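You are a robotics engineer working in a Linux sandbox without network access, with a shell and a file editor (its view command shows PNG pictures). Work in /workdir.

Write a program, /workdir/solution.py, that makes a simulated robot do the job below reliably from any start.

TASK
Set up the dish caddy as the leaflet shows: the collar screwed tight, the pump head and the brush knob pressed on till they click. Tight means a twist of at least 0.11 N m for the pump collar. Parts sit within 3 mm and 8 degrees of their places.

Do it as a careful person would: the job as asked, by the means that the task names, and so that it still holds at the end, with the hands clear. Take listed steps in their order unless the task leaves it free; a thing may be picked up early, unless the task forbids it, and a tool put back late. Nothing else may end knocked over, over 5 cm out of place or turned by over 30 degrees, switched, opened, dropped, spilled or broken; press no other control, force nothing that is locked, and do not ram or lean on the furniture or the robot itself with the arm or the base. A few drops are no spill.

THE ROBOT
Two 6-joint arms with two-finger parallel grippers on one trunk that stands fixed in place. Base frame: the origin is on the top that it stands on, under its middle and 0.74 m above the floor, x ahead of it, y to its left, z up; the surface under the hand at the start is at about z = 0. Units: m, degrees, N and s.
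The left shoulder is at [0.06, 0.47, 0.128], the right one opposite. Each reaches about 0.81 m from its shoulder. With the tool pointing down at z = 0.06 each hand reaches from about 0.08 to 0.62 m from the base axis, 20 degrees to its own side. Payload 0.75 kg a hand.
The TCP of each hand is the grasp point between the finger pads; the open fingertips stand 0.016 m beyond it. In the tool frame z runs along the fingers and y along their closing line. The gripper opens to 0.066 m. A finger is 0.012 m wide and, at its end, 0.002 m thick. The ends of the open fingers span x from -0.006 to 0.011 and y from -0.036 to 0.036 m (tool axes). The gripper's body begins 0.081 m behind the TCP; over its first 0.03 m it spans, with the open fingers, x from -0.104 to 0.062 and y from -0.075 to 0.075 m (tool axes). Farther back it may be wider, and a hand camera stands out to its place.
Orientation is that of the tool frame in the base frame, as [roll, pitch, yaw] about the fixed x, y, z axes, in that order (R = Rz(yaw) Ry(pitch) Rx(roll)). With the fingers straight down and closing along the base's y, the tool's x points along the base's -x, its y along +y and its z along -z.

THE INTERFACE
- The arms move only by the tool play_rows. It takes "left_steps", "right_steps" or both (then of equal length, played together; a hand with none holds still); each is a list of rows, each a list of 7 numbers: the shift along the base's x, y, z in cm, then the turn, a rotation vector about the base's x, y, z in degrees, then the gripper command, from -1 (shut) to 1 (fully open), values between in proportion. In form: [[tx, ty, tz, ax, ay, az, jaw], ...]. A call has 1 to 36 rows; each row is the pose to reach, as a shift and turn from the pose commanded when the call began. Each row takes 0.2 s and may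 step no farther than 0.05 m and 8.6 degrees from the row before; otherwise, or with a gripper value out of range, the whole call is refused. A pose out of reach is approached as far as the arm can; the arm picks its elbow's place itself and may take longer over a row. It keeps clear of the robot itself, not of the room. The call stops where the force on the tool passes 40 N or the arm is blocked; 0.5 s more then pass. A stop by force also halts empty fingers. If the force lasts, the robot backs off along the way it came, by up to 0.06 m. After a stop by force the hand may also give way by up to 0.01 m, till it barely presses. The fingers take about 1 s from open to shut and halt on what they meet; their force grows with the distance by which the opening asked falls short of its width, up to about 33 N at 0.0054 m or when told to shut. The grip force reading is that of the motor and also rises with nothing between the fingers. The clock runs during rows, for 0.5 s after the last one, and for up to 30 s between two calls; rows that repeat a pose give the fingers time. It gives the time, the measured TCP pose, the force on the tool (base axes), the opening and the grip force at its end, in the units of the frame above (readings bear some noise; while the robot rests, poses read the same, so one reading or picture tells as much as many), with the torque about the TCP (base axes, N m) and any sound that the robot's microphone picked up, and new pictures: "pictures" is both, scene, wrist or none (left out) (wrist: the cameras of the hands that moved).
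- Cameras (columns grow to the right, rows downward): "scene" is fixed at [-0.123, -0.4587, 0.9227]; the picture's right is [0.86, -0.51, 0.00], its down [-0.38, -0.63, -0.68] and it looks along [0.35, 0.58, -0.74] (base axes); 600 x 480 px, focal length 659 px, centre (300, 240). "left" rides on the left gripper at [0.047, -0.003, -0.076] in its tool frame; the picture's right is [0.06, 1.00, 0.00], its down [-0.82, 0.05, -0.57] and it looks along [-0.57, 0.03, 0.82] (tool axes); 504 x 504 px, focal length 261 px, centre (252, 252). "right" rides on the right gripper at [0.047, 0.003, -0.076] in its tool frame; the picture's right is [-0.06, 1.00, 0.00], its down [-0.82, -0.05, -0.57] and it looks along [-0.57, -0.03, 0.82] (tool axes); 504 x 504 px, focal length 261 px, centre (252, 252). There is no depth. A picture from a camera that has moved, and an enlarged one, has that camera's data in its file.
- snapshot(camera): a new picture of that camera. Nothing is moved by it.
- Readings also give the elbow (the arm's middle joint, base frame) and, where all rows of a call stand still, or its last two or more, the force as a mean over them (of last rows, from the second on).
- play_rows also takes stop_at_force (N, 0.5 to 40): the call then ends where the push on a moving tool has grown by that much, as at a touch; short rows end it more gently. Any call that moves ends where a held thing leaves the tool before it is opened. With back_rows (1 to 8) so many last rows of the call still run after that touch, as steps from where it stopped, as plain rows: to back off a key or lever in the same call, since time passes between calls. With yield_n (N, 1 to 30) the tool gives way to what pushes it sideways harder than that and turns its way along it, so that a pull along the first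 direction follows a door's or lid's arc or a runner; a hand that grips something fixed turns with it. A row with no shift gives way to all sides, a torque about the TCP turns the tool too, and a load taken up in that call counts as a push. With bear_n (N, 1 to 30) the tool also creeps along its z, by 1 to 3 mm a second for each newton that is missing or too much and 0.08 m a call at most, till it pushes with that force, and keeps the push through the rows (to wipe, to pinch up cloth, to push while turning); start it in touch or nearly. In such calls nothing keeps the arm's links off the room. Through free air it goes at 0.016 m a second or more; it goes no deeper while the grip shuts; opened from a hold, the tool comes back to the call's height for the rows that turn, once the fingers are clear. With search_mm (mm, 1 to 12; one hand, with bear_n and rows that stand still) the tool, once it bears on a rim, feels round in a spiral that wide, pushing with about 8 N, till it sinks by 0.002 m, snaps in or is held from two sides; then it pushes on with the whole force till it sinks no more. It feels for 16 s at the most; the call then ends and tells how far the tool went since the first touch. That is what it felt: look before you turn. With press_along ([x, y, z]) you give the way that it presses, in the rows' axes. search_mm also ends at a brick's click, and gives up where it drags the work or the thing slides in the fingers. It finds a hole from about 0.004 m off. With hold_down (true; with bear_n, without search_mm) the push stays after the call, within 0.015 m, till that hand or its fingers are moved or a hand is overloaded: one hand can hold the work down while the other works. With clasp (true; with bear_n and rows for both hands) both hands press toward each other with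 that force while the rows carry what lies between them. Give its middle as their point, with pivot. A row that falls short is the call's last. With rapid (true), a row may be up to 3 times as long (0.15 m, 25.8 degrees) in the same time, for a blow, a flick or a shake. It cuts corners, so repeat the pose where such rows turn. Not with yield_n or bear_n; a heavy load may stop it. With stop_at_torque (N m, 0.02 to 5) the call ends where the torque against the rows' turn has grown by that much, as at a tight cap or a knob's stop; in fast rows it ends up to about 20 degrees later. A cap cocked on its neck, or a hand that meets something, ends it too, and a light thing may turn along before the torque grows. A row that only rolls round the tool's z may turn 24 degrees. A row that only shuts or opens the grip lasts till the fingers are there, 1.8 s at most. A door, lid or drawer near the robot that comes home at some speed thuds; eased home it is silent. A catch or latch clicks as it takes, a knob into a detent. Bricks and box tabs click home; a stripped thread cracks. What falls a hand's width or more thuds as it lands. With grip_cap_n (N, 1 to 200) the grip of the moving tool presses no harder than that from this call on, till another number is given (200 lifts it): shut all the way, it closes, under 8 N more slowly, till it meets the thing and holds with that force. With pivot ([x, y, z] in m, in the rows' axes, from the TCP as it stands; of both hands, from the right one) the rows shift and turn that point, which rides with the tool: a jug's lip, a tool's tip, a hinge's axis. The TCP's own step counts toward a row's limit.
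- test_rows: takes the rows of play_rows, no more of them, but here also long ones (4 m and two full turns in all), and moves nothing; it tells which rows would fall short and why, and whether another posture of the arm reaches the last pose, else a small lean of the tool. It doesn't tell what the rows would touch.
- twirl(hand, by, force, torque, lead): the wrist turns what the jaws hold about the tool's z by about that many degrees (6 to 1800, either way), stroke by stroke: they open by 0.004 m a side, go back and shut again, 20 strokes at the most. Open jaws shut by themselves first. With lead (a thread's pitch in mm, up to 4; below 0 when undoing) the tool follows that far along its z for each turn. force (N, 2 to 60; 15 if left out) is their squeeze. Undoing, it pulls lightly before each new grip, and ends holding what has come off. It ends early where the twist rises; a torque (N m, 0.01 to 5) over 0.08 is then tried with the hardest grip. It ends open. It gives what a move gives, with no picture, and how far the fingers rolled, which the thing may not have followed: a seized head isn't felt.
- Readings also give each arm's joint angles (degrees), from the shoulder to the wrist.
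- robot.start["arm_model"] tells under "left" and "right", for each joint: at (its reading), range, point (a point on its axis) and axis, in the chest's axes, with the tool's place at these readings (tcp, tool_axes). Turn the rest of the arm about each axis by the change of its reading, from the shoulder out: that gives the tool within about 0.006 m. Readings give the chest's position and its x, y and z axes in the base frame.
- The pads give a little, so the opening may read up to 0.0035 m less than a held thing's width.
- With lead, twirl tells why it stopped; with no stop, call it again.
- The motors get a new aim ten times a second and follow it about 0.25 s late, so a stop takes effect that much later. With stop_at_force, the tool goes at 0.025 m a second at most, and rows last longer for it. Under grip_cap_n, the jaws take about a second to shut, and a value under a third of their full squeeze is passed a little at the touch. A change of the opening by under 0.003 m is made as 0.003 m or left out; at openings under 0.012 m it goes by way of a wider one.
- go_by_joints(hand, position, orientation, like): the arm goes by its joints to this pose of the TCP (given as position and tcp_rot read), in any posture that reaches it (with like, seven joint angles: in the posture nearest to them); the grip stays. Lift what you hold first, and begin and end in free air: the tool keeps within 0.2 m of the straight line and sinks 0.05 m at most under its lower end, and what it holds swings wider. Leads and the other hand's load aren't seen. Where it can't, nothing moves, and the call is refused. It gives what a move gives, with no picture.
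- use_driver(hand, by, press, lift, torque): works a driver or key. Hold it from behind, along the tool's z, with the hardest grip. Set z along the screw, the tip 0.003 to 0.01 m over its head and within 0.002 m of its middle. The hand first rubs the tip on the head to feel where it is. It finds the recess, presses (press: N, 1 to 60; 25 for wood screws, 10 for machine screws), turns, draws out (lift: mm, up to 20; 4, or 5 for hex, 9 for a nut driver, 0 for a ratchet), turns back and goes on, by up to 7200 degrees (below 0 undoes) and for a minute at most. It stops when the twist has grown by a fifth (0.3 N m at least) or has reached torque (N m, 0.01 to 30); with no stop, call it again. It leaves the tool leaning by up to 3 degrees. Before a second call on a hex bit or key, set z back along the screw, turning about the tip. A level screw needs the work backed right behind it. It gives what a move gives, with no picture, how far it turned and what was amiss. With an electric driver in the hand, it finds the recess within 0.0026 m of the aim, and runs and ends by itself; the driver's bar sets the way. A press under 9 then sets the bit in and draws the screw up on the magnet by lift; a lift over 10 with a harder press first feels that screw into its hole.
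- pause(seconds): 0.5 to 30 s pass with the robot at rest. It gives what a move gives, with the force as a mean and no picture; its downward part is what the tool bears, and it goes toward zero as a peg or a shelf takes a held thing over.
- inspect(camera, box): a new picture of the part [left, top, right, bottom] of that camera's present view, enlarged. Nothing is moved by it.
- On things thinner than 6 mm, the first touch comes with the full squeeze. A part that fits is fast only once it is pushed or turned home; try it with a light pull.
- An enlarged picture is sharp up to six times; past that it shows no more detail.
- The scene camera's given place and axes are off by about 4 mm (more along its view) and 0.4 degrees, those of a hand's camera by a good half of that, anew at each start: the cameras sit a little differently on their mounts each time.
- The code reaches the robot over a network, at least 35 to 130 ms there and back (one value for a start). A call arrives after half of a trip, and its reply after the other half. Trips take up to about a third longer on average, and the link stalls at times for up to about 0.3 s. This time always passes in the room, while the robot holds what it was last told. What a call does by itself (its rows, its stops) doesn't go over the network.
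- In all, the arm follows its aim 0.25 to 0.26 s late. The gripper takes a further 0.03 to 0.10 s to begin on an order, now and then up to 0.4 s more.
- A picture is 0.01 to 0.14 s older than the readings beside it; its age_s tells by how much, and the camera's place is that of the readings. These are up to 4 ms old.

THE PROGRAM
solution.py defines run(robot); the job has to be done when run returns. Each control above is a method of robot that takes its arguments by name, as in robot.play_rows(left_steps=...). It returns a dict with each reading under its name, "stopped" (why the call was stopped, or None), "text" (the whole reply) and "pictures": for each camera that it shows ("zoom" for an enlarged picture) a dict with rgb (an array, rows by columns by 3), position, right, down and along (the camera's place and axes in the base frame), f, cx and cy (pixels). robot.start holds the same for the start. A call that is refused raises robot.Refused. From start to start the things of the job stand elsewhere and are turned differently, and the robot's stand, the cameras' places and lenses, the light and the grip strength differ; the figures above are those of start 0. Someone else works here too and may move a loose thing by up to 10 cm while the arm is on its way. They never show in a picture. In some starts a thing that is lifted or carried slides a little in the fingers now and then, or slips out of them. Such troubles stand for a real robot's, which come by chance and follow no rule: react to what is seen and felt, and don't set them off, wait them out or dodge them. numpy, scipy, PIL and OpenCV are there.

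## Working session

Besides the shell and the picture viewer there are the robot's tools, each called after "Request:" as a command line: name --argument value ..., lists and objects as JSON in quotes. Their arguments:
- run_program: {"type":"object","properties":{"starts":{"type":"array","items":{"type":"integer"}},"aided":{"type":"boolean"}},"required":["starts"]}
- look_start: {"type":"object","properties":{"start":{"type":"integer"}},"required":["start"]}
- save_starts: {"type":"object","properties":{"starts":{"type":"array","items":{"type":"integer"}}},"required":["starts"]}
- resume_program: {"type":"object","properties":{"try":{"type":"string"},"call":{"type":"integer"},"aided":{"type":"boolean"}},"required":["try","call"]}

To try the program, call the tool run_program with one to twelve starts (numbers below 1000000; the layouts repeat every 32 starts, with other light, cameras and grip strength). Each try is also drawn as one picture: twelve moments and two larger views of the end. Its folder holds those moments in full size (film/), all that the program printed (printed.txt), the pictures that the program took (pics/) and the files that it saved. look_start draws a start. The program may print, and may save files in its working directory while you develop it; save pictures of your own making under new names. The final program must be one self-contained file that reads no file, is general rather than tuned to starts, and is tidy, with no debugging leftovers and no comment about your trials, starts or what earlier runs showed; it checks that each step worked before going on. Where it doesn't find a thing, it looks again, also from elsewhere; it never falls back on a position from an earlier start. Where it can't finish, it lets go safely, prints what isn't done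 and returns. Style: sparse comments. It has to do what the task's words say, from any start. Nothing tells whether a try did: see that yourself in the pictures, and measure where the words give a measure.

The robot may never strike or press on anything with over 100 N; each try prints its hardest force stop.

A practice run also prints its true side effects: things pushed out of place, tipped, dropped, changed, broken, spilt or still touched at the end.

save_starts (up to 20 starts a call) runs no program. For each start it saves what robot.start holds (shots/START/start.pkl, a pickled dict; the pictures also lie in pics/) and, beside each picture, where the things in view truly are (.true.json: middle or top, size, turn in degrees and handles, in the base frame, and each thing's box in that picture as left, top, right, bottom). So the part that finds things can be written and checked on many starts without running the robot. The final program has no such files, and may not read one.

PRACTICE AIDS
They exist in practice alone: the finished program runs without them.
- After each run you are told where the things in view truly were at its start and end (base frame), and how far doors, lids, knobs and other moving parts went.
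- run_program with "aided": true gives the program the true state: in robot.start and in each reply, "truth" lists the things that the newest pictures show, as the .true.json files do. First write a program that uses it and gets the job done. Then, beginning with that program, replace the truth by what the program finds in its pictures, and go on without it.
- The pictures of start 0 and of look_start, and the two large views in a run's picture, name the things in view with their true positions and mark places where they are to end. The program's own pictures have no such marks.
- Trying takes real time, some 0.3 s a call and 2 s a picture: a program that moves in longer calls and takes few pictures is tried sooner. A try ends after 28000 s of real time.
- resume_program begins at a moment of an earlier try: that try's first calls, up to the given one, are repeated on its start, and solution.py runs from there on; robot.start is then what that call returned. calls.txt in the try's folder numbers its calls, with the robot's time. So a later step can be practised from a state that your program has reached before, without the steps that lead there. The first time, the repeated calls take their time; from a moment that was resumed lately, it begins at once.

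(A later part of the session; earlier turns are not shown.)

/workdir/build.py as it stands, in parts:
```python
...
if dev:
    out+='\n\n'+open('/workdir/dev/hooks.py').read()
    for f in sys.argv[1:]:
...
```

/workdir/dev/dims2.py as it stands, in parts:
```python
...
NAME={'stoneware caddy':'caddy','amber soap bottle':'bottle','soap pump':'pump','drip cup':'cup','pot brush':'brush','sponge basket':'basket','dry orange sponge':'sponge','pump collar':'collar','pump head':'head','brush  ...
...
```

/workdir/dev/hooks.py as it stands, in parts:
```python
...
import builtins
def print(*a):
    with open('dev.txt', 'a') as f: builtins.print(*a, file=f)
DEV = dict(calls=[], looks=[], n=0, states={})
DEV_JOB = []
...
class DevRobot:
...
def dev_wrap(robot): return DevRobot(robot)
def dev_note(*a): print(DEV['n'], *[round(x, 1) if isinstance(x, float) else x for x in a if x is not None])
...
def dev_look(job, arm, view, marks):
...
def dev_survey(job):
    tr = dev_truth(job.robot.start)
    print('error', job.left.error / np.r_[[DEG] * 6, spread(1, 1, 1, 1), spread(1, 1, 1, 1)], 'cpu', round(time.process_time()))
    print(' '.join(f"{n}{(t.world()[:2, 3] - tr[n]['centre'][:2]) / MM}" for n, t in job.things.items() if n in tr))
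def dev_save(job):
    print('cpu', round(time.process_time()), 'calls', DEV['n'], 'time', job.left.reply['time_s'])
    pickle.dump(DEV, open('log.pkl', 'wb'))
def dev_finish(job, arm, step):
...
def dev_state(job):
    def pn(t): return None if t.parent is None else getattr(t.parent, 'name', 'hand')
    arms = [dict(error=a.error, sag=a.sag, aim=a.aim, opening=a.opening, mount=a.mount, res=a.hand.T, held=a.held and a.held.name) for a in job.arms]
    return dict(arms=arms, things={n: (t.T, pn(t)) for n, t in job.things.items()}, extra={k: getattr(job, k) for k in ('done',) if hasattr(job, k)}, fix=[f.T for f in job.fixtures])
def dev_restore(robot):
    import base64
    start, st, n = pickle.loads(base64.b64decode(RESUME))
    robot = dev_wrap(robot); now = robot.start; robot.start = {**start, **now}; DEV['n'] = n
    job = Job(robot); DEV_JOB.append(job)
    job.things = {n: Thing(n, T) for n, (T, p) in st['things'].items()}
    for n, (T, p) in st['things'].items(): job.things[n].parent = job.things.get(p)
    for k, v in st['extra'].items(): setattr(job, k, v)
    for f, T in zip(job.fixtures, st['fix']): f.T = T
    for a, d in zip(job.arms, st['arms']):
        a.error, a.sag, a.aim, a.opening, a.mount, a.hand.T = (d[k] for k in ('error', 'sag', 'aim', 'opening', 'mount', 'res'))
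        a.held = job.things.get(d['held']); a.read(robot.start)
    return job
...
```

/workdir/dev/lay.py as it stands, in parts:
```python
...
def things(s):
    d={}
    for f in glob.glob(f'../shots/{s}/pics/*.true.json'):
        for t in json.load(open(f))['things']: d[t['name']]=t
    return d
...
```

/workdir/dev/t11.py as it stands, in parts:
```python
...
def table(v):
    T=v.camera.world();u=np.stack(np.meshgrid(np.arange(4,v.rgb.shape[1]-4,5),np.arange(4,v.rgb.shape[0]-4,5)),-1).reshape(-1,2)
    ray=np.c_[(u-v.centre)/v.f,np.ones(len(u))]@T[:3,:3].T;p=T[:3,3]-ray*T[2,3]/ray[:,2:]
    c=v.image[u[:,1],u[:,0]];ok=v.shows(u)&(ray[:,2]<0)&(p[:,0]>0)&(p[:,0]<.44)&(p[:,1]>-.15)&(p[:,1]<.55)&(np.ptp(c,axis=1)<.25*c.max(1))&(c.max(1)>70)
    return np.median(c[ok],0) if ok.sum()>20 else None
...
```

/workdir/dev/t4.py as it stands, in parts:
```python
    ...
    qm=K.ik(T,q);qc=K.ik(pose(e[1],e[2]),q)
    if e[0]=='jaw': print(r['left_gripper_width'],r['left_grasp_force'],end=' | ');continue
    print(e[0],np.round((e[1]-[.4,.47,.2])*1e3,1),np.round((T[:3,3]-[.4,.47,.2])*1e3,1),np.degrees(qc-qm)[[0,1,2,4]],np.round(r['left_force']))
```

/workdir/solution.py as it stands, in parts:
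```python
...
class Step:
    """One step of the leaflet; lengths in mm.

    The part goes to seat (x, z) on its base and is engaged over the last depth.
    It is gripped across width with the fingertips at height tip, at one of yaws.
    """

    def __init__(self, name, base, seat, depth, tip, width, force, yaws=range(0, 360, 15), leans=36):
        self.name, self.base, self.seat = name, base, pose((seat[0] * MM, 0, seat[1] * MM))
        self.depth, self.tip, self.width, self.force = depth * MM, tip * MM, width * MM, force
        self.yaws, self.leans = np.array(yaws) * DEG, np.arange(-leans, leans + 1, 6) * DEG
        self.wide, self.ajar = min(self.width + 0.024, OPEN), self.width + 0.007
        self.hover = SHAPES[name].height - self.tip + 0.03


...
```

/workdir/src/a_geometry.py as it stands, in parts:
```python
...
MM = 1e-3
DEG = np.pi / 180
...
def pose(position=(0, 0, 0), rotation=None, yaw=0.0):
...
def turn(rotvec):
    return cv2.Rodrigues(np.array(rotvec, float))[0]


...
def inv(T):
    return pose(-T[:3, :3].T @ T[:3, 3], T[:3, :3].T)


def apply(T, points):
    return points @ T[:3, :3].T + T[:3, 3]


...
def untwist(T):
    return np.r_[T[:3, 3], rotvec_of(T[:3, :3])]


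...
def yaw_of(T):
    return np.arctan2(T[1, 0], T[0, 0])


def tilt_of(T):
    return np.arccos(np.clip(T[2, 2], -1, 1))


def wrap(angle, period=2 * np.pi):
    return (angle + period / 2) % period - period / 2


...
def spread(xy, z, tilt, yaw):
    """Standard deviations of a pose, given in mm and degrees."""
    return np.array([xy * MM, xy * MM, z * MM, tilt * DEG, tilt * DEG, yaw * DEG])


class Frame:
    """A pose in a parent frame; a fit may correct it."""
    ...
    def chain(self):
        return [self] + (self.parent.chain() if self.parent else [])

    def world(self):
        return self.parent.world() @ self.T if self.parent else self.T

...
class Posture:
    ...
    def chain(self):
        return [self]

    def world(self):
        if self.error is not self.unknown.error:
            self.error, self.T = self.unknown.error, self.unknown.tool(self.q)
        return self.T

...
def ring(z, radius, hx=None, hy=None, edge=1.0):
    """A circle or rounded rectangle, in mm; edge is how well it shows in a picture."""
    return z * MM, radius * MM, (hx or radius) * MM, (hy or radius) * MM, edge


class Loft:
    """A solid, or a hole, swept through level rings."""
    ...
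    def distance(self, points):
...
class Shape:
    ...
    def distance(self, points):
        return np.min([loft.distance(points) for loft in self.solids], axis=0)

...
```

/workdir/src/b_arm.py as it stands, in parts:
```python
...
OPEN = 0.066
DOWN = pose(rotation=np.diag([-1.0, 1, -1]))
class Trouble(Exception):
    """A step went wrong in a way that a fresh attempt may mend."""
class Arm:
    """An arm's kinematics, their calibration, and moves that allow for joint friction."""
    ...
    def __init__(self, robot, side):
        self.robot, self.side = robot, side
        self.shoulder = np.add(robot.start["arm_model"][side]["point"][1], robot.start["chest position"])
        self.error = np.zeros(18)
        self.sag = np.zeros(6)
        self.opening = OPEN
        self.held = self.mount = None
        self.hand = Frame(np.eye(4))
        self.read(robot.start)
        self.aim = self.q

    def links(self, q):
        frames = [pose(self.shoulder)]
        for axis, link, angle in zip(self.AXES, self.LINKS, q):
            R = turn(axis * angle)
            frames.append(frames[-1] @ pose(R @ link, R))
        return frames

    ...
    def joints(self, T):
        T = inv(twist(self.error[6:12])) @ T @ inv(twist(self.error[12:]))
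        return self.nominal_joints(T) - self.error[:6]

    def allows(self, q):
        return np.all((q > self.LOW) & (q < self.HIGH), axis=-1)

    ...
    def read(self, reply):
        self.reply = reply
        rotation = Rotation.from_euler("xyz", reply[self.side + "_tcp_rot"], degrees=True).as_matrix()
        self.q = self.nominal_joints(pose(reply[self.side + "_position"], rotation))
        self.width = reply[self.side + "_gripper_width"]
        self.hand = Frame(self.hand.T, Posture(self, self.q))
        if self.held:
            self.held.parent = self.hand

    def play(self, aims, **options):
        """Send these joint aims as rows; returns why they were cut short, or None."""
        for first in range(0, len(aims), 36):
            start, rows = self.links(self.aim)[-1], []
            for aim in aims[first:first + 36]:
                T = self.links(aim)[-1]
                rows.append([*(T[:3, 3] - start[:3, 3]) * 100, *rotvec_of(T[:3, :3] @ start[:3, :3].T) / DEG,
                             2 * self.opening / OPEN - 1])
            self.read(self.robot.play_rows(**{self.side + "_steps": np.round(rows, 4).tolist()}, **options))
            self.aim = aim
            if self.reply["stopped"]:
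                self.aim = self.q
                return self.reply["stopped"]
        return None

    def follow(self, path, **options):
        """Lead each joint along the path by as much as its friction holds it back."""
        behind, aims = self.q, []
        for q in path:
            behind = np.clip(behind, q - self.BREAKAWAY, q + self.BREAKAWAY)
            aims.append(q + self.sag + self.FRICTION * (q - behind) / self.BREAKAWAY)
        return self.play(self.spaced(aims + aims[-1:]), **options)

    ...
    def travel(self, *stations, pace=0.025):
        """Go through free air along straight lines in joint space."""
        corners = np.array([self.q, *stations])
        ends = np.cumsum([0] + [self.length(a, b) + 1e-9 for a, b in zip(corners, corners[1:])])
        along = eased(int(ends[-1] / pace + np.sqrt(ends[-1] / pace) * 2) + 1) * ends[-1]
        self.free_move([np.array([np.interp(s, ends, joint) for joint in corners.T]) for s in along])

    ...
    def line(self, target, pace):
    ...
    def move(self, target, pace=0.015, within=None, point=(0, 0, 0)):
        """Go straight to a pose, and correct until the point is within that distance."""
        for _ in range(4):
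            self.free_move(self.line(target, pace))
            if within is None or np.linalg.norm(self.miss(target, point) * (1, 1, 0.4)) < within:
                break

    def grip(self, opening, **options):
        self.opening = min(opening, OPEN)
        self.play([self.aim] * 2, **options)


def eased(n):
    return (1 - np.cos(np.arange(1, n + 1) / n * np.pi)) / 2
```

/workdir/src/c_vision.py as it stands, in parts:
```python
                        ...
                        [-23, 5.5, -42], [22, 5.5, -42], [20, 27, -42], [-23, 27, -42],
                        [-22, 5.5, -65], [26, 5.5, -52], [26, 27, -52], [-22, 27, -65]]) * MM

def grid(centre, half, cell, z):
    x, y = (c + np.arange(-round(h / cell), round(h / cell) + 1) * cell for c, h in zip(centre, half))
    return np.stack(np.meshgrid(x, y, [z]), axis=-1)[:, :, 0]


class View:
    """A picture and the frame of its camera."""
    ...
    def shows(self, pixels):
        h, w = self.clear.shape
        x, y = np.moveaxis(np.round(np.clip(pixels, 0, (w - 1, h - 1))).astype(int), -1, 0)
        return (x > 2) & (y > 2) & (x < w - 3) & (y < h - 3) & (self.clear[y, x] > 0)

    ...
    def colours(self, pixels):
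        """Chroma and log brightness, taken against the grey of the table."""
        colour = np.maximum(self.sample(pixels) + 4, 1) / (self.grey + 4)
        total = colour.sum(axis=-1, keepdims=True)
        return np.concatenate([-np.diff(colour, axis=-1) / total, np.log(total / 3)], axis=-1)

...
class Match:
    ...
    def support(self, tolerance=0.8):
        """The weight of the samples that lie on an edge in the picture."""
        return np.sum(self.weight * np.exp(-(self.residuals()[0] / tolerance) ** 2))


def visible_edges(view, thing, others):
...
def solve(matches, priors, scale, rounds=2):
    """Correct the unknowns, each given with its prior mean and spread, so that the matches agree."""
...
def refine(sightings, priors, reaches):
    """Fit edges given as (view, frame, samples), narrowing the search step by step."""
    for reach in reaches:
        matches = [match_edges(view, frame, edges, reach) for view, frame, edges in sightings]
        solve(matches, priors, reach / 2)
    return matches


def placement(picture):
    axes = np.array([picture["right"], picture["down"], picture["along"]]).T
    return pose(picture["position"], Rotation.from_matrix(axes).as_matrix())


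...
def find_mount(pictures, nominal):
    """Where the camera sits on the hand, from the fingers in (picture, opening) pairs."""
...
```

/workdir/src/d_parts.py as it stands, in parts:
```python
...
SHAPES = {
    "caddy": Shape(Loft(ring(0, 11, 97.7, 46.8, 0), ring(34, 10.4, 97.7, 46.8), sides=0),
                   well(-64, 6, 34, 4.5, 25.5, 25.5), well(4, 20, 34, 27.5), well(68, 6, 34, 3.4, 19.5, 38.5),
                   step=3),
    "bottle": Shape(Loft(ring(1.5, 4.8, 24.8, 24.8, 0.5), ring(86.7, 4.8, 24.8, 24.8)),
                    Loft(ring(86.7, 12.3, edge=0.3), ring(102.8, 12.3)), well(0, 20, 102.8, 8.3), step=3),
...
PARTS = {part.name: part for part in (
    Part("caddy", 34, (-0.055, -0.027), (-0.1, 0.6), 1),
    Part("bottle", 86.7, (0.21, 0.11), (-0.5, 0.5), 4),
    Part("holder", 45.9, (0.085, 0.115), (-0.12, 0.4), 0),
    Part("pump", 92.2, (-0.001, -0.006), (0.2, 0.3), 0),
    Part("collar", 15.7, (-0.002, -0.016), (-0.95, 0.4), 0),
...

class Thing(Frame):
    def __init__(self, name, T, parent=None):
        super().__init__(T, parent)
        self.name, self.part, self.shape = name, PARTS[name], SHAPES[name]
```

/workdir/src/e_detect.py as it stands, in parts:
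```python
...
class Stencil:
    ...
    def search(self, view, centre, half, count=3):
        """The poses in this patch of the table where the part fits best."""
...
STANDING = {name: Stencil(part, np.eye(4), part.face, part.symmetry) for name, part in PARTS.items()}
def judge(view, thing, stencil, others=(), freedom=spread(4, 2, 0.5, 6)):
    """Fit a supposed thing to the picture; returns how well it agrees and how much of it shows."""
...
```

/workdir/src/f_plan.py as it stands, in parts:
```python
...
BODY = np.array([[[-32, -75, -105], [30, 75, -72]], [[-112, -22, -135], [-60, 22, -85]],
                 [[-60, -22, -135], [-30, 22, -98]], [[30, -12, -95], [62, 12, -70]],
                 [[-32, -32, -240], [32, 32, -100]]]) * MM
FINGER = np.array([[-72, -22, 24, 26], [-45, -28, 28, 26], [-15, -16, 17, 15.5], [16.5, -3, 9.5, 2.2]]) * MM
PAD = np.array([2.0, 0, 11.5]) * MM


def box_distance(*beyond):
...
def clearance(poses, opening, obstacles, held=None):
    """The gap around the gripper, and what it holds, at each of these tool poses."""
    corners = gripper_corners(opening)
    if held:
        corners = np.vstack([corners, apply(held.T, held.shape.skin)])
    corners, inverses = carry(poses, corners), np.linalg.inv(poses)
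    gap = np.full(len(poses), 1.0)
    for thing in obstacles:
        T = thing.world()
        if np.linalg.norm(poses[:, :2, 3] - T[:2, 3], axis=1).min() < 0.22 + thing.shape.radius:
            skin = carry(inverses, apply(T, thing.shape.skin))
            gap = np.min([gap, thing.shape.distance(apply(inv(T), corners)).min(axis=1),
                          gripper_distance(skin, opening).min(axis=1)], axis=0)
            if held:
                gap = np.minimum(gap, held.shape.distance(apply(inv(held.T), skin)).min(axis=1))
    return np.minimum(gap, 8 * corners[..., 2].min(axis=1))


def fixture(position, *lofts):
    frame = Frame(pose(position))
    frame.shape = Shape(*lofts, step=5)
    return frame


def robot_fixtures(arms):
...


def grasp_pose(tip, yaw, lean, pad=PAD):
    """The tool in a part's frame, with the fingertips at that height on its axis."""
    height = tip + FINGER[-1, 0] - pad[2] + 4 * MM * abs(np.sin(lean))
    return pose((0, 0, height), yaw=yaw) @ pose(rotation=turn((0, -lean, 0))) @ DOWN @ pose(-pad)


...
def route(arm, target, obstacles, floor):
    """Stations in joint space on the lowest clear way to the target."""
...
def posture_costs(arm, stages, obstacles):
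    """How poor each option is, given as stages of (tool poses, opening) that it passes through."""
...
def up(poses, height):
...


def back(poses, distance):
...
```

View /workdir/tmp/m.png

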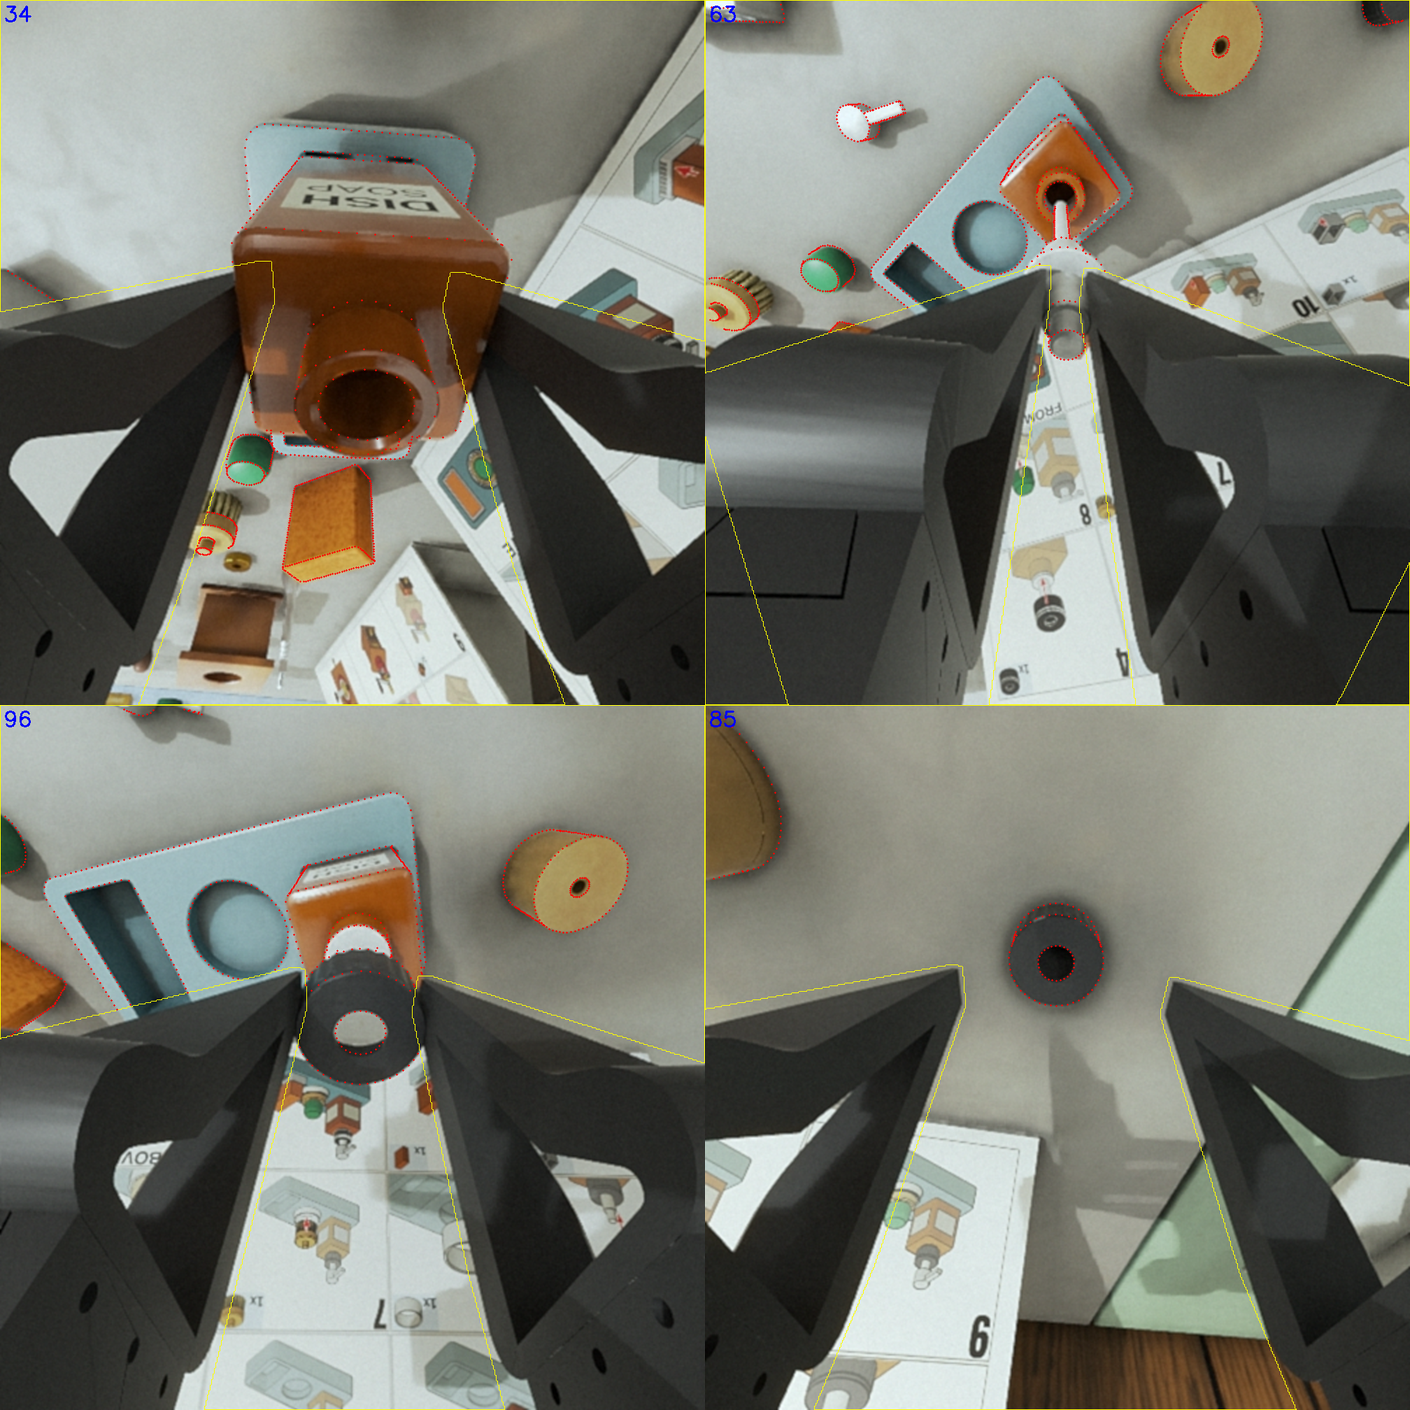

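```bash
cd /workdir && cp -r src tmp/src_v1 && python3 - <<'EOF'
import re
def sub(f,a,b):
    s=open(f).read(); assert s.count(a)==1,(f,a,s.count(a)); open(f,'w').write(s.replace(a,b))
sub('src/c_vision.py',"[-22, 5.5, -65], [26, 5.5, -52], [26, 27, -52], [-22, 27, -65]]) * MM","[-22, 5.5, -65], [26, 5.5, -52], [26, 34, -42], [26, 90, -52]]) * MM")
sub('src/b_arm.py','''        self.held = self.mount = None
''','''        self.held = self.mount = self.hold = None
''')
sub('src/b_arm.py','''        self.width = reply[self.side + "_gripper_width"]
''','''        self.width, self.twist = reply[self.side + "_gripper_width"], reply[self.side + "_torque"][2]
''')
sub('src/b_arm.py','''            self.read(self.robot.play_rows(**{self.side + "_steps": np.round(rows, 4).tolist()}, **options))
''','''            try:
                self.read(self.robot.play_rows(**{self.side + "_steps": np.round(rows, 4).tolist()}, **options))
            except self.robot.Refused as refusal:
                raise Trouble(str(refusal)) from None
''')
sub('src/b_arm.py','''        self.play([self.aim] * 2, **options)
''','''        self.play([self.aim] * 2, **options)

    def has_lost_hold(self):
        return self.held is not None and self.width < self.hold - 0.005
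''')
sub('src/d_parts.py','''class Thing(Frame):
    def __init__(self, name, T, parent=None):
        super().__init__(T, parent)
        self.name, self.part, self.shape = name, PARTS[name], SHAPES[name]
''','''class Thing(Frame):
    """A part at its place; home is the pose that its seat holds it in, if it is on one."""

    def __init__(self, name, T, parent=None):
        super().__init__(T, parent)
        self.name, self.part, self.shape = name, PARTS[name], SHAPES[name]
        self.home = T if parent else None

    def attach(self, parent):
        super().attach(parent)
        self.home = None
''')
sub('src/f_plan.py','''    return np.minimum(gap, 8 * corners[..., 2].min(axis=1))
''','''    body = corners[:, :8 * len(BODY)]
    outside = np.maximum(np.minimum(body[..., 1] - STRIP[0], STRIP[1] - body[..., 1]), body[..., 2] - CLUTTER)
    return np.min([gap, 8 * corners[..., 2].min(axis=1), outside.min(axis=1).clip(0.004)], axis=0)
''')
sub('src/f_plan.py','''PAD = np.array([2.0, 0, 11.5]) * MM
''','''PAD = np.array([2.0, 0, 11.5]) * MM
STRIP, CLUTTER = (-0.1, 0.6), 0.105  # beside this strip of y stand other jobs' things, up to that height
''')
sub('src/f_plan.py','''def grasp_pose(''','''def leaflet_fixture(foot, y):
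    """A card that stands like a tent, with its near foot at that x."""
    return fixture((foot + 0.0965, y, 0), Loft(*(ring(z, 1, 96.5 - 0.36 * z, 220) for z in range(0, 266, 22))))


def grasp_pose(''')
EOF
cat > src/g_scene.py <<'EOF'
from f_plan import *  #dev


# ------------------------------------------------------------------- scene

WORK_AREA = (0.24, 0.2), (0.3, 0.4)
SURVEY = ((-10, 0.16, 0.3, -10), (-20, 0.19, 0.36, 0), (-40, 0.16, 0.3, -10),
          (-60, 0.39, 0.3, -10), (-60, 0.43, 0.3, 10), (-80, 0.35, 0.3, -10))
SECOND_SURVEY = ((-75, 0.3, 0.22, 0, 90), (-70, 0.45, 0.2, 10, -90), (-55, 0.47, 0.2, 20, 90),
                 (-45, 0.4, 0.22, 0, 150), (-25, 0.33, 0.22, 0, -120), (0, 0.28, 0.22, 0, 100))
HAND_PLAY = spread(0.8, 0.8, 0.2, 0.2)
ON_TABLE = spread(2, 0.3, 0.05, 2)
ON_SEAT = spread(0.3, 0.15, 0.4, 0.4)
LOOSE = spread(1.5, 1.5, 1.5, 1.5)
DOUBTFUL, CONVINCING = 0.3, 0.45


def levelled(T):
    return pose((*T[:2, 3], 0), yaw=yaw_of(T))


def find_leaflets(views):
    """The leaflets show as long steps from the table's grey up to white."""
    cell, span = 0.002, 210
    cells = grid((0.5, 0.05), (0.1, 0.6), cell, 0.0)
    rises, counts = 0.0, 0.5
    for view in views:
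        pixels = view.pixels(cells)
        seen = view.shows(pixels) & (np.linalg.norm(cells - view.camera.world()[:3, 3], axis=2) < view.range)
        light, both = view.colours(pixels)[..., 2], seen[:, 4:] & seen[:, :-4]
        rises = rises + np.clip(light[:, 4:] - light[:, :-4], -0.1, 0.35) * (light[:, :-4] > -0.6) * both
        counts = counts + both
    score, found = ndimage.uniform_filter1d(rises / counts, span, axis=0), []
    while score.max() > 0.03:
        row = score.max(axis=1).argmax()
        column = np.argmax(score[row] > 0.7 * score[row].max())
        found.append(leaflet_fixture(*cells[row, column + 3, :2]))
        score[max(row - span, 0):row + span] = 0
    return found


class Scene:
    """Where the things are, as far as the pictures have shown."""

    def __init__(self, robot):
        self.left, self.right = self.arms = Arm(robot, "left"), Arm(robot, "right")
        self.fixtures = robot_fixtures(self.arms)
        self.things = {}
        self.robot = robot  #dev

    def obstacles(self, *but):
        return self.fixtures + [thing for thing in self.things.values() if thing not in but]

    def picture(self, arm):
        arm.play([arm.aim], pictures="wrist")
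        return View(arm.reply["pictures"][arm.side], Frame(arm.mount, arm.hand), arm.width)

    def go(self, arm, target, floor=0.15):
        stations = route(arm, target, self.obstacles(arm.held), floor)
        arm.hand.T = np.eye(4)
        arm.travel(*stations)

    def view_from(self, arm, target):
        self.go(arm, target, 0.17)
        return self.picture(arm)

    def station(self, arm, bearing, radius, height, lean, roll=0):
        """A tool pose by its bearing from the shoulder; the right arm's is mirrored."""
        above = pose(arm.shoulder * (1, 1, 0), yaw=bearing * DEG * np.sign(arm.shoulder[1]))
        return above @ pose((radius, 0, height), turn((0, -lean * DEG, 0))) @ DOWN @ pose(yaw=roll * DEG)

    def overhead(self, arm, point, height, roll):
        """A pose over the point, or as near to that as reach and the obstacles allow."""
        x, y = point[:2] - arm.shoulder[:2]
        for inward in np.arange(0, 0.2, 0.02):
            T = self.station(arm, np.arctan2(y, x) / DEG * np.sign(arm.shoulder[1]), np.hypot(x, y) - inward,
                             height, 150 * inward, roll)
            if arm.allows(arm.joints(T)) and clearance(T[None], OPEN, self.obstacles(arm.held), arm.held)[0] > 0.025:
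                return T
        raise Trouble("no place to look from")

    def park(self, arm):
        self.go(arm, self.station(arm, 0, 0.27, 0.3, 0), 0.27)

    def measure_mount(self, arm):
        pictures = []
        for opening in (0.012, 0.035, OPEN):
            arm.grip(opening, pictures="wrist")
            pictures.append((arm.reply["pictures"][arm.side], arm.width))
        arm.mount = find_mount(pictures, inv(arm.links(arm.q)[-1]) @ placement(pictures[-1][0]))

    def candidates(self, name, views, centre, half):
        """Supposed places of a thing with their marks, the best first."""
        stencil, found, known = STANDING[name], [], self.things.get(name)
        riders = [thing for thing in self.things.values() if known in thing.chain()[1:]]
        others = [thing for thing in self.things.values() if known not in thing.chain()]
        for view in views:
            for T in stencil.search(view, centre, half):
                thing = Thing(name, T)
                load = [Thing(rider.name, inv(known.world()) @ rider.world(), thing) for rider in riders]
                mark, seen = judge(view, thing, stencil, others + load)
                found.append((mark * min(1.0, 0.25 + seen), thing, view))
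        return sorted(found, key=lambda entry: -entry[0])

    def sightings(self, view, things):
        pairs = [(thing, visible_edges(view, thing, self.things.values())) for thing in things]
        return [(view, thing, edges) for thing, edges in pairs if len(edges) > 8]

    def anchor(self, view, thing):
        """Set a view's hand so that the thing shows where it is known to be."""
        hand = view.camera.parent
        for mark, seen, _ in self.candidates(thing.name, [view], thing.T[:2, 3], (0.06, 0.06)):
            spin = wrap(yaw_of(seen.T) - yaw_of(thing.T), 2 * np.pi / (thing.part.symmetry or 360))
            if mark > 0.2 and abs(spin) < 20 * DEG:
                shown = seen.T @ pose(yaw=yaw_of(thing.T) + spin - yaw_of(seen.T))
                hand.T = inv(hand.parent.world()) @ thing.T @ inv(shown) @ hand.world()
                match, = refine(self.sightings(view, [thing]), {hand: (hand.T, spread(10, 10, 3, 3))}, (6, 4, 3, 2))
                if match.support() > 0.5 * len(match.weight) > 30:
                    return match
        hand.T = np.eye(4)
        return None

    def priors(self, arm, views, things):
        priors = {arm: (np.zeros(18), arm.ERROR_SPREAD)}
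        priors.update({view.camera.parent: (np.eye(4), HAND_PLAY / 2) for view in views})
        priors.update({thing: (levelled(thing.T), spread(30, 0.01, 0.01, 10)) for thing in things})
        return priors

    def gauge(self, arm, views, thing, free=()):
        """Calibrate the arm on a thing, as seen in these views."""
        used, matches = [], []
        for view in views:
            match = self.anchor(view, thing)
            if match:
                used.append(view)
                matches.append(match)
                solve(matches, self.priors(arm, used, free), 30, 2)
                solve(matches, self.priors(arm, used, free), 1.5, 2)
        dev_note("gauged", len(used), "of", len(views))  #dev
        if len(used) < 2:
            arm.error = np.zeros(18)
            raise Trouble(f"the {thing.name} doesn't show well enough")

    def survey(self, stations):
        arm, self.things = self.left, {}
        self.park(self.right)
        self.go(arm, self.station(arm, *SURVEY[0]), 0.27)
        self.measure_mount(arm)
        views = [self.view_from(arm, self.station(arm, *place)) for place in stations]
        found = self.candidates("caddy", views, *WORK_AREA)
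        if not found:
            raise Trouble("the caddy isn't in sight")
        _, caddy, first = found[0]
        caddy.T, self.things["caddy"] = levelled(caddy.T), caddy
        views.sort(key=lambda view: view is not first)
        views += [self.view_from(arm, self.overhead(arm, caddy.T[:3, 3], height, roll))
                  for height, roll in ((0.22, -120), (0.19, 100))]
        self.gauge(arm, views, caddy, [caddy])
        self.identify([name for name in PARTS if name not in ("caddy", "pump")], views, *WORK_AREA)
        standing = [thing for thing in self.things.values() if not thing.parent]
        sightings = [entry for view in views for entry in self.sightings(view, standing)]
        refine(sightings, self.priors(arm, views, standing), (5, 4, 3, 2, 2))
        self.fixtures = robot_fixtures(self.arms) + find_leaflets(views)

    def identify(self, names, views, centre, half):
        """Give each name the place that most views agree on, and no place to two things."""
        ranked, wanted = [], set(names)
        for name in names:
            for mark, thing, _ in self.candidates(name, views, centre, half)[:5]:
                marks = [(mark, 1.0)] + [self.opinion(view, thing) for view in views if
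                                         np.linalg.norm(view.camera.world()[:3, 3] - thing.T[:3, 3]) < view.range]
                marks, seen = np.array(marks).T
                ranked.append(((mark + marks @ seen / seen.sum()) / 2, thing))
        for mark, thing in sorted(ranked, key=lambda entry: -entry[0]):
            taken = any(other.shape.distance(apply(inv(other.world()), thing.T[:3, 3] + (0, 0, 0.01))) < 0.012
                        for other in self.things.values() if other.chain()[-1] in self.standing(wanted))
            if thing.name in wanted and not taken and mark > DOUBTFUL:
                wanted.remove(thing.name)
                self.enter(thing)
                dev_note("found", thing.name, round(100 * mark), thing.T[:2, 3] / MM)  #dev
        return not wanted

    def standing(self, but=()):
        return [thing for thing in self.things.values() if not thing.parent and thing.name not in but]

    def enter(self, found):
        thing = self.things.setdefault(found.name, found)
        thing.attach(None)
        thing.T = levelled(found.T)
        if thing.name == "holder" and "pump" not in self.things:
            self.things["pump"] = Thing("pump", IN_HOLDER, thing)

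    def opinion(self, view, thing):
        trial, known = Thing(thing.name, thing.T), self.things.get(thing.name)
        others = [other for other in self.things.values() if known not in other.chain()]
        mark, seen = judge(view, trial, STANDING[thing.name], others)
        if thing.name in ("holder", "brush") and "pump" not in self.things:
            pump, shown = judge(view, Thing("pump", trial.T @ IN_HOLDER), STANDING["pump"], [trial])
            if shown:
                mark += (pump - 0.3) * (0.6 if thing.name == "holder" else -0.6)
        return mark, seen

    def find(self, name):
        """Look for a thing round its last place, then all over the table."""
        arm, views = self.left, []
        if name in self.things:
            place = self.things[name].world()[:3, 3]
            for roll in (-90, 90):
                views.append(self.view_from(arm, self.overhead(arm, place, 0.19 + 0.1 * bool(arm.held), roll)))
            if self.identify([name], views, place[:2], (0.13, 0.13)):
                return
        for stations in (SURVEY, SECOND_SURVEY):
            views += [self.view_from(arm, self.station(arm, *place)) for place in stations]
            if self.identify([name], views, *WORK_AREA):
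                return
        raise Trouble(f"the {name} isn't in sight")

    def belief(self, thing):
        """The pose that a thing is expected in, and how far it may be from that."""
        if thing.home is not None:
            return thing.home, ON_SEAT
        if thing.parent or tilt_of(thing.T) > 3 * DEG:
            return thing.T, LOOSE
        return levelled(thing.T), ON_TABLE

    def look(self, arm):
        """Take a picture and fit the hand and the things in it; returns the view and the things' marks."""
        view = self.picture(arm)
        if arm.has_lost_hold():
            raise Trouble(f"the {arm.held.name} slipped out")
        return view, self.fit(arm, view)

    def fit(self, arm, view):
        near = [thing for thing in self.things.values()
                if np.linalg.norm(thing.world()[:2, 3] - arm.hand.world()[:2, 3]) < 0.18]
        sightings = self.sightings(view, near)
        before = {thing: thing.T for _, thing, _ in sightings}
        priors = {arm.hand: (np.eye(4), HAND_PLAY), **{thing: self.belief(thing) for thing in before}}
        refine(sightings, priors, (8, 6, 4, 3))
        sightings = self.sightings(view, before)
        matches = refine(sightings, priors, (2, 2))
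        marks = {thing: match.support() / edges[:, 6].sum() for match, (_, thing, edges) in zip(matches, sightings)}
        for thing, T in before.items():
            if marks.get(thing, 0) < DOUBTFUL:
                thing.T = T
        dev_look(self, arm, view, marks)  #dev
        return marks

    def refit(self, view, thing, starts, freedom=2 * LOOSE):
        """Fit a thing from each of these poses in its parent, keep the best, and return its mark."""
        edges, tried = visible_edges(view, thing, self.things.values()), []
        if len(edges) < 12:
            return 0.0
        for T in starts:
            thing.T = T
            match, = refine([(view, thing, edges)], {thing: (T, freedom)}, (6, 4, 2))
            tried.append((match.support() / edges[:, 6].sum() - 0.05 * bool(tried), thing.T))
        mark, T = max(tried, key=lambda entry: entry[0])
        thing.T = T if mark > DOUBTFUL else starts[0]
        return mark
EOF
cat > src/h_job.py <<'EOF'
from g_scene import *  #dev


# --------------------------------------------------------------------- job

class Step:
    """One step of the leaflet; lengths in mm.

    The part goes to seat (x, z) on its base and passes a rim at each of the heights in gates.
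    It is gripped across width with the fingertips at height tip, at one of yaws.
    """

    def __init__(self, name, base, seat, gates, tip, width, force, yaws=range(0, 360, 15), lean=36, clicks=False):
        self.name, self.base, self.seat = name, base, pose((seat[0] * MM, 0, seat[1] * MM))
        self.gates, self.tip, self.width, self.force = np.array(gates) * MM, tip * MM, width * MM, force
        self.yaws, self.lean, self.clicks = np.array(yaws) * DEG, lean * DEG, clicks
        self.wide, self.ajar = min(self.width + 0.024, OPEN), self.width + 0.007
        self.hover = SHAPES[name].height - self.tip + 0.03


STEPS = (
    Step("bottle", "caddy", (-64, 6), [28], 58, 50, 33, (0, 90, 180, 270)),
    Step("pump", "bottle", (0, 13), [90], 95, 12, 25, lean=24),
    Step("collar", "pump", (0, 86), [34, 10], 3, 32.5, 25, lean=18),
    Step("head", "pump", (0, 110), [10], 3, 21, 33, (70, 90, 110, 250, 270, 290), lean=18, clicks=True),
    Step("cup", "caddy", (4, 20), [14], 16, 54, 15, lean=24),
    Step("brush", "cup", (0, 3), [23], 25, 44, 20, lean=24),
    Step("knob", "brush", (0, 36.5), [9], 5, 34, 33, lean=18, clicks=True),
    Step("basket", "caddy", (68, 6), [28], 31, 38, 15, (90, 270)),
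    Step("sponge", "basket", (0, 3), [43], 48, 28, 4, (90, 270)),
)
LEANS = np.arange(-36, 37, 6) * DEG
NUDGES = np.array([(0, 0, 0), (0, 0, 0), (1.2, 0, 0), (-1.2, 0, 0), (0, 1.2, 0), (0, -1.2, 0)]) * MM
THREAD_PITCH, THREAD_DEPTH, TIGHT = 3.4 * MM, 6.8 * MM, 0.19
EASY = 3.5


class Seat(Frame):
    """Where a part is to go: on a base, or on the table."""

    def __init__(self, T, base=None, gates=(0.0,)):
        super().__init__(T, base)
        self.gates = gates


class Plan:
    """A grasp in the part's frame, and the turn of the part on its seat that goes with it."""

    def __init__(self, cost, grasp, spin):
        self.cost, self.grasp, self.spin = cost, grasp, spin


class Job(Scene):

    def __init__(self, robot):
        super().__init__(robot)
        self.done = []

    def seat(self, step):
        base, T = self.things[step.base], step.seat
        if step.name == "head":
            T = T @ pose(yaw=yaw_of(self.things["caddy"].world()) - yaw_of(base.world()))
        return Seat(T, base, step.gates)

    def lift_for(self, thing):
        if not thing.parent:
            return 0.015
        return thing.parent.world()[2, 3] + thing.parent.shape.height - thing.world()[2, 3] + 0.008

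    def plan(self, arm, step, seat):
        thing, obstacles = self.things[step.name], self.obstacles(self.things[step.name])
        leans = LEANS[np.abs(LEANS) < step.lean + DEG] if seat.parent else LEANS
        grasps = np.array([grasp_pose(step.tip, yaw, lean) for yaw in step.yaws for lean in leans])
        taking, giving = thing.world() @ grasps, seat.world() @ grasps
        take = posture_costs(arm, [(taking, step.wide), (back(taking, step.hover / 2), step.wide),
                                   (back(taking, step.hover), step.wide),
                                   (up(taking, self.lift_for(thing)), step.width)], obstacles)
        give = posture_costs(arm, [(giving, step.ajar), (back(giving, step.hover), step.ajar),
                                   (up(giving, seat.gates[0] + 0.016), step.width)], obstacles)
        shape = len(step.yaws), len(leans)
        cost = take.reshape(shape)[:, None] + give.reshape(shape) + (leans / (24 * DEG)) ** 2
        turns = step.yaws[:, None] - step.yaws
        if thing.part.symmetry:
            cost[np.abs(wrap(turns, 2 * np.pi / thing.part.symmetry)) > DEG] = np.inf
        i, j, k = np.unravel_index(cost.argmin(), cost.shape)
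        plan = Plan(cost.min(), grasps[i * shape[1] + k], -turns[i, j])
        plan.info = np.round([cost.min(), step.yaws[i] / DEG, step.yaws[j] / DEG, leans[k] / DEG], 1)  #dev
        return plan

    def spots(self, arm, thing):
        """Free places on the table that this arm and the left one reach well, the nearest first."""
        cells = grid((0.26, 0.22), (0.14, 0.26), 0.02, 0.0).reshape(-1, 3)
        room = np.min([other.shape.distance(apply(inv(other.world()), cells + (0, 0, 0.01)))
                       for other in self.obstacles(thing)], axis=0) - thing.shape.radius
        reaches = np.array([np.hypot(*(cells - each.shoulder)[:, :2].T) for each in (arm, self.left)])
        cost = (np.linalg.norm(cells - thing.world()[:3, 3], axis=1) - 3 * room.clip(max=0.06)
                + 4 * (reaches - 0.48).clip(0).sum(axis=0) + 4 * (0.25 - reaches[1]).clip(0))
        cost[room < 0.02], spots = np.inf, []
        while len(spots) < 4 and np.isfinite(cost.min()):
            cell = cells[cost.argmin()]
            cost[np.linalg.norm(cells - cell, axis=1) < 0.06] = np.inf
            spots.append(cell)
        return spots

    def relays(self, step):
        """Ways to set the part down nearer first, each as (cost, arm, seat)."""
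        thing = self.things[step.name]
        for arm in self.arms:
            for spot in self.spots(arm, thing):
                bearing = np.arctan2(*(spot - self.left.shoulder)[1::-1])
                for yaw in (0, 45, 90, 135) if thing.part.symmetry == 2 else (0, 180):
                    seat = Seat(pose(spot, yaw=bearing + yaw * DEG))
                    first = self.plan(arm, step, seat)
                    if np.isfinite(first.cost):
                        place, thing.T = thing.T, seat.T @ pose(yaw=first.spin)
                        second = self.plan(self.left, step, self.seat(step))
                        thing.T = place
                        yield first.cost / 2 + second.cost + (1.5 if arm is self.right else 0.5), arm, seat

    def bring_nearer(self, step):
        thing, direct = self.things[step.name], self.plan(self.left, step, self.seat(step))
        if direct.cost < EASY or thing.parent:
            return
        cost, arm, seat = min(self.relays(step), key=lambda relay: relay[0], default=(np.inf, None, None))
        dev_note("relay?", direct.cost, cost, arm and arm.side, seat and seat.T[:2, 3] / MM)  #dev
        if cost >= direct.cost:
            return
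        if arm is self.right:
            self.park(self.left)
            self.prepare(arm, thing)
        self.put(arm, step, seat, self.pick(arm, step, seat))
        self.release(arm, step, seat)
        if arm is self.right:
            self.park(arm)

    def prepare(self, arm, thing):
        """Calibrate the second arm on the thing that it is to fetch."""
        if arm.mount is None:
            self.measure_mount(arm)
        arm.error = np.zeros(18)
        self.gauge(arm, [self.view_from(arm, self.overhead(arm, thing.T[:3, 3], 0.17, roll))
                         for roll in (-100, 0, 100)], thing)

    def sight(self, arm, thing):
        """Look at a thing, and at what it stands on; returns whether that is still where it was."""
        view, marks = self.look(arm)
        root = thing.chain()[-1]
        if max(marks.get(thing, 0), marks.get(root, 0)) > CONVINCING + 0.1:
            return view, True
        was = root.T
        if root.parent is None and self.identify([root.name], [view], was[:2, 3], (0.12, 0.12)):
            marks = self.fit(arm, view)
            if max(marks.get(thing, 0), marks.get(root, 0)) > CONVINCING:
                return view, np.linalg.norm(root.T[:3, 3] - was[:3, 3]) < 0.012
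        root.T = was
        self.search_for(root.name)
        return view, False

    def search_for(self, name):
        if self.right.mount is not None:
            self.park(self.right)
        self.find(name)

    def pick(self, arm, step, seat):
        thing = self.things[step.name]
        arm.opening = step.wide
        for _ in range(3):
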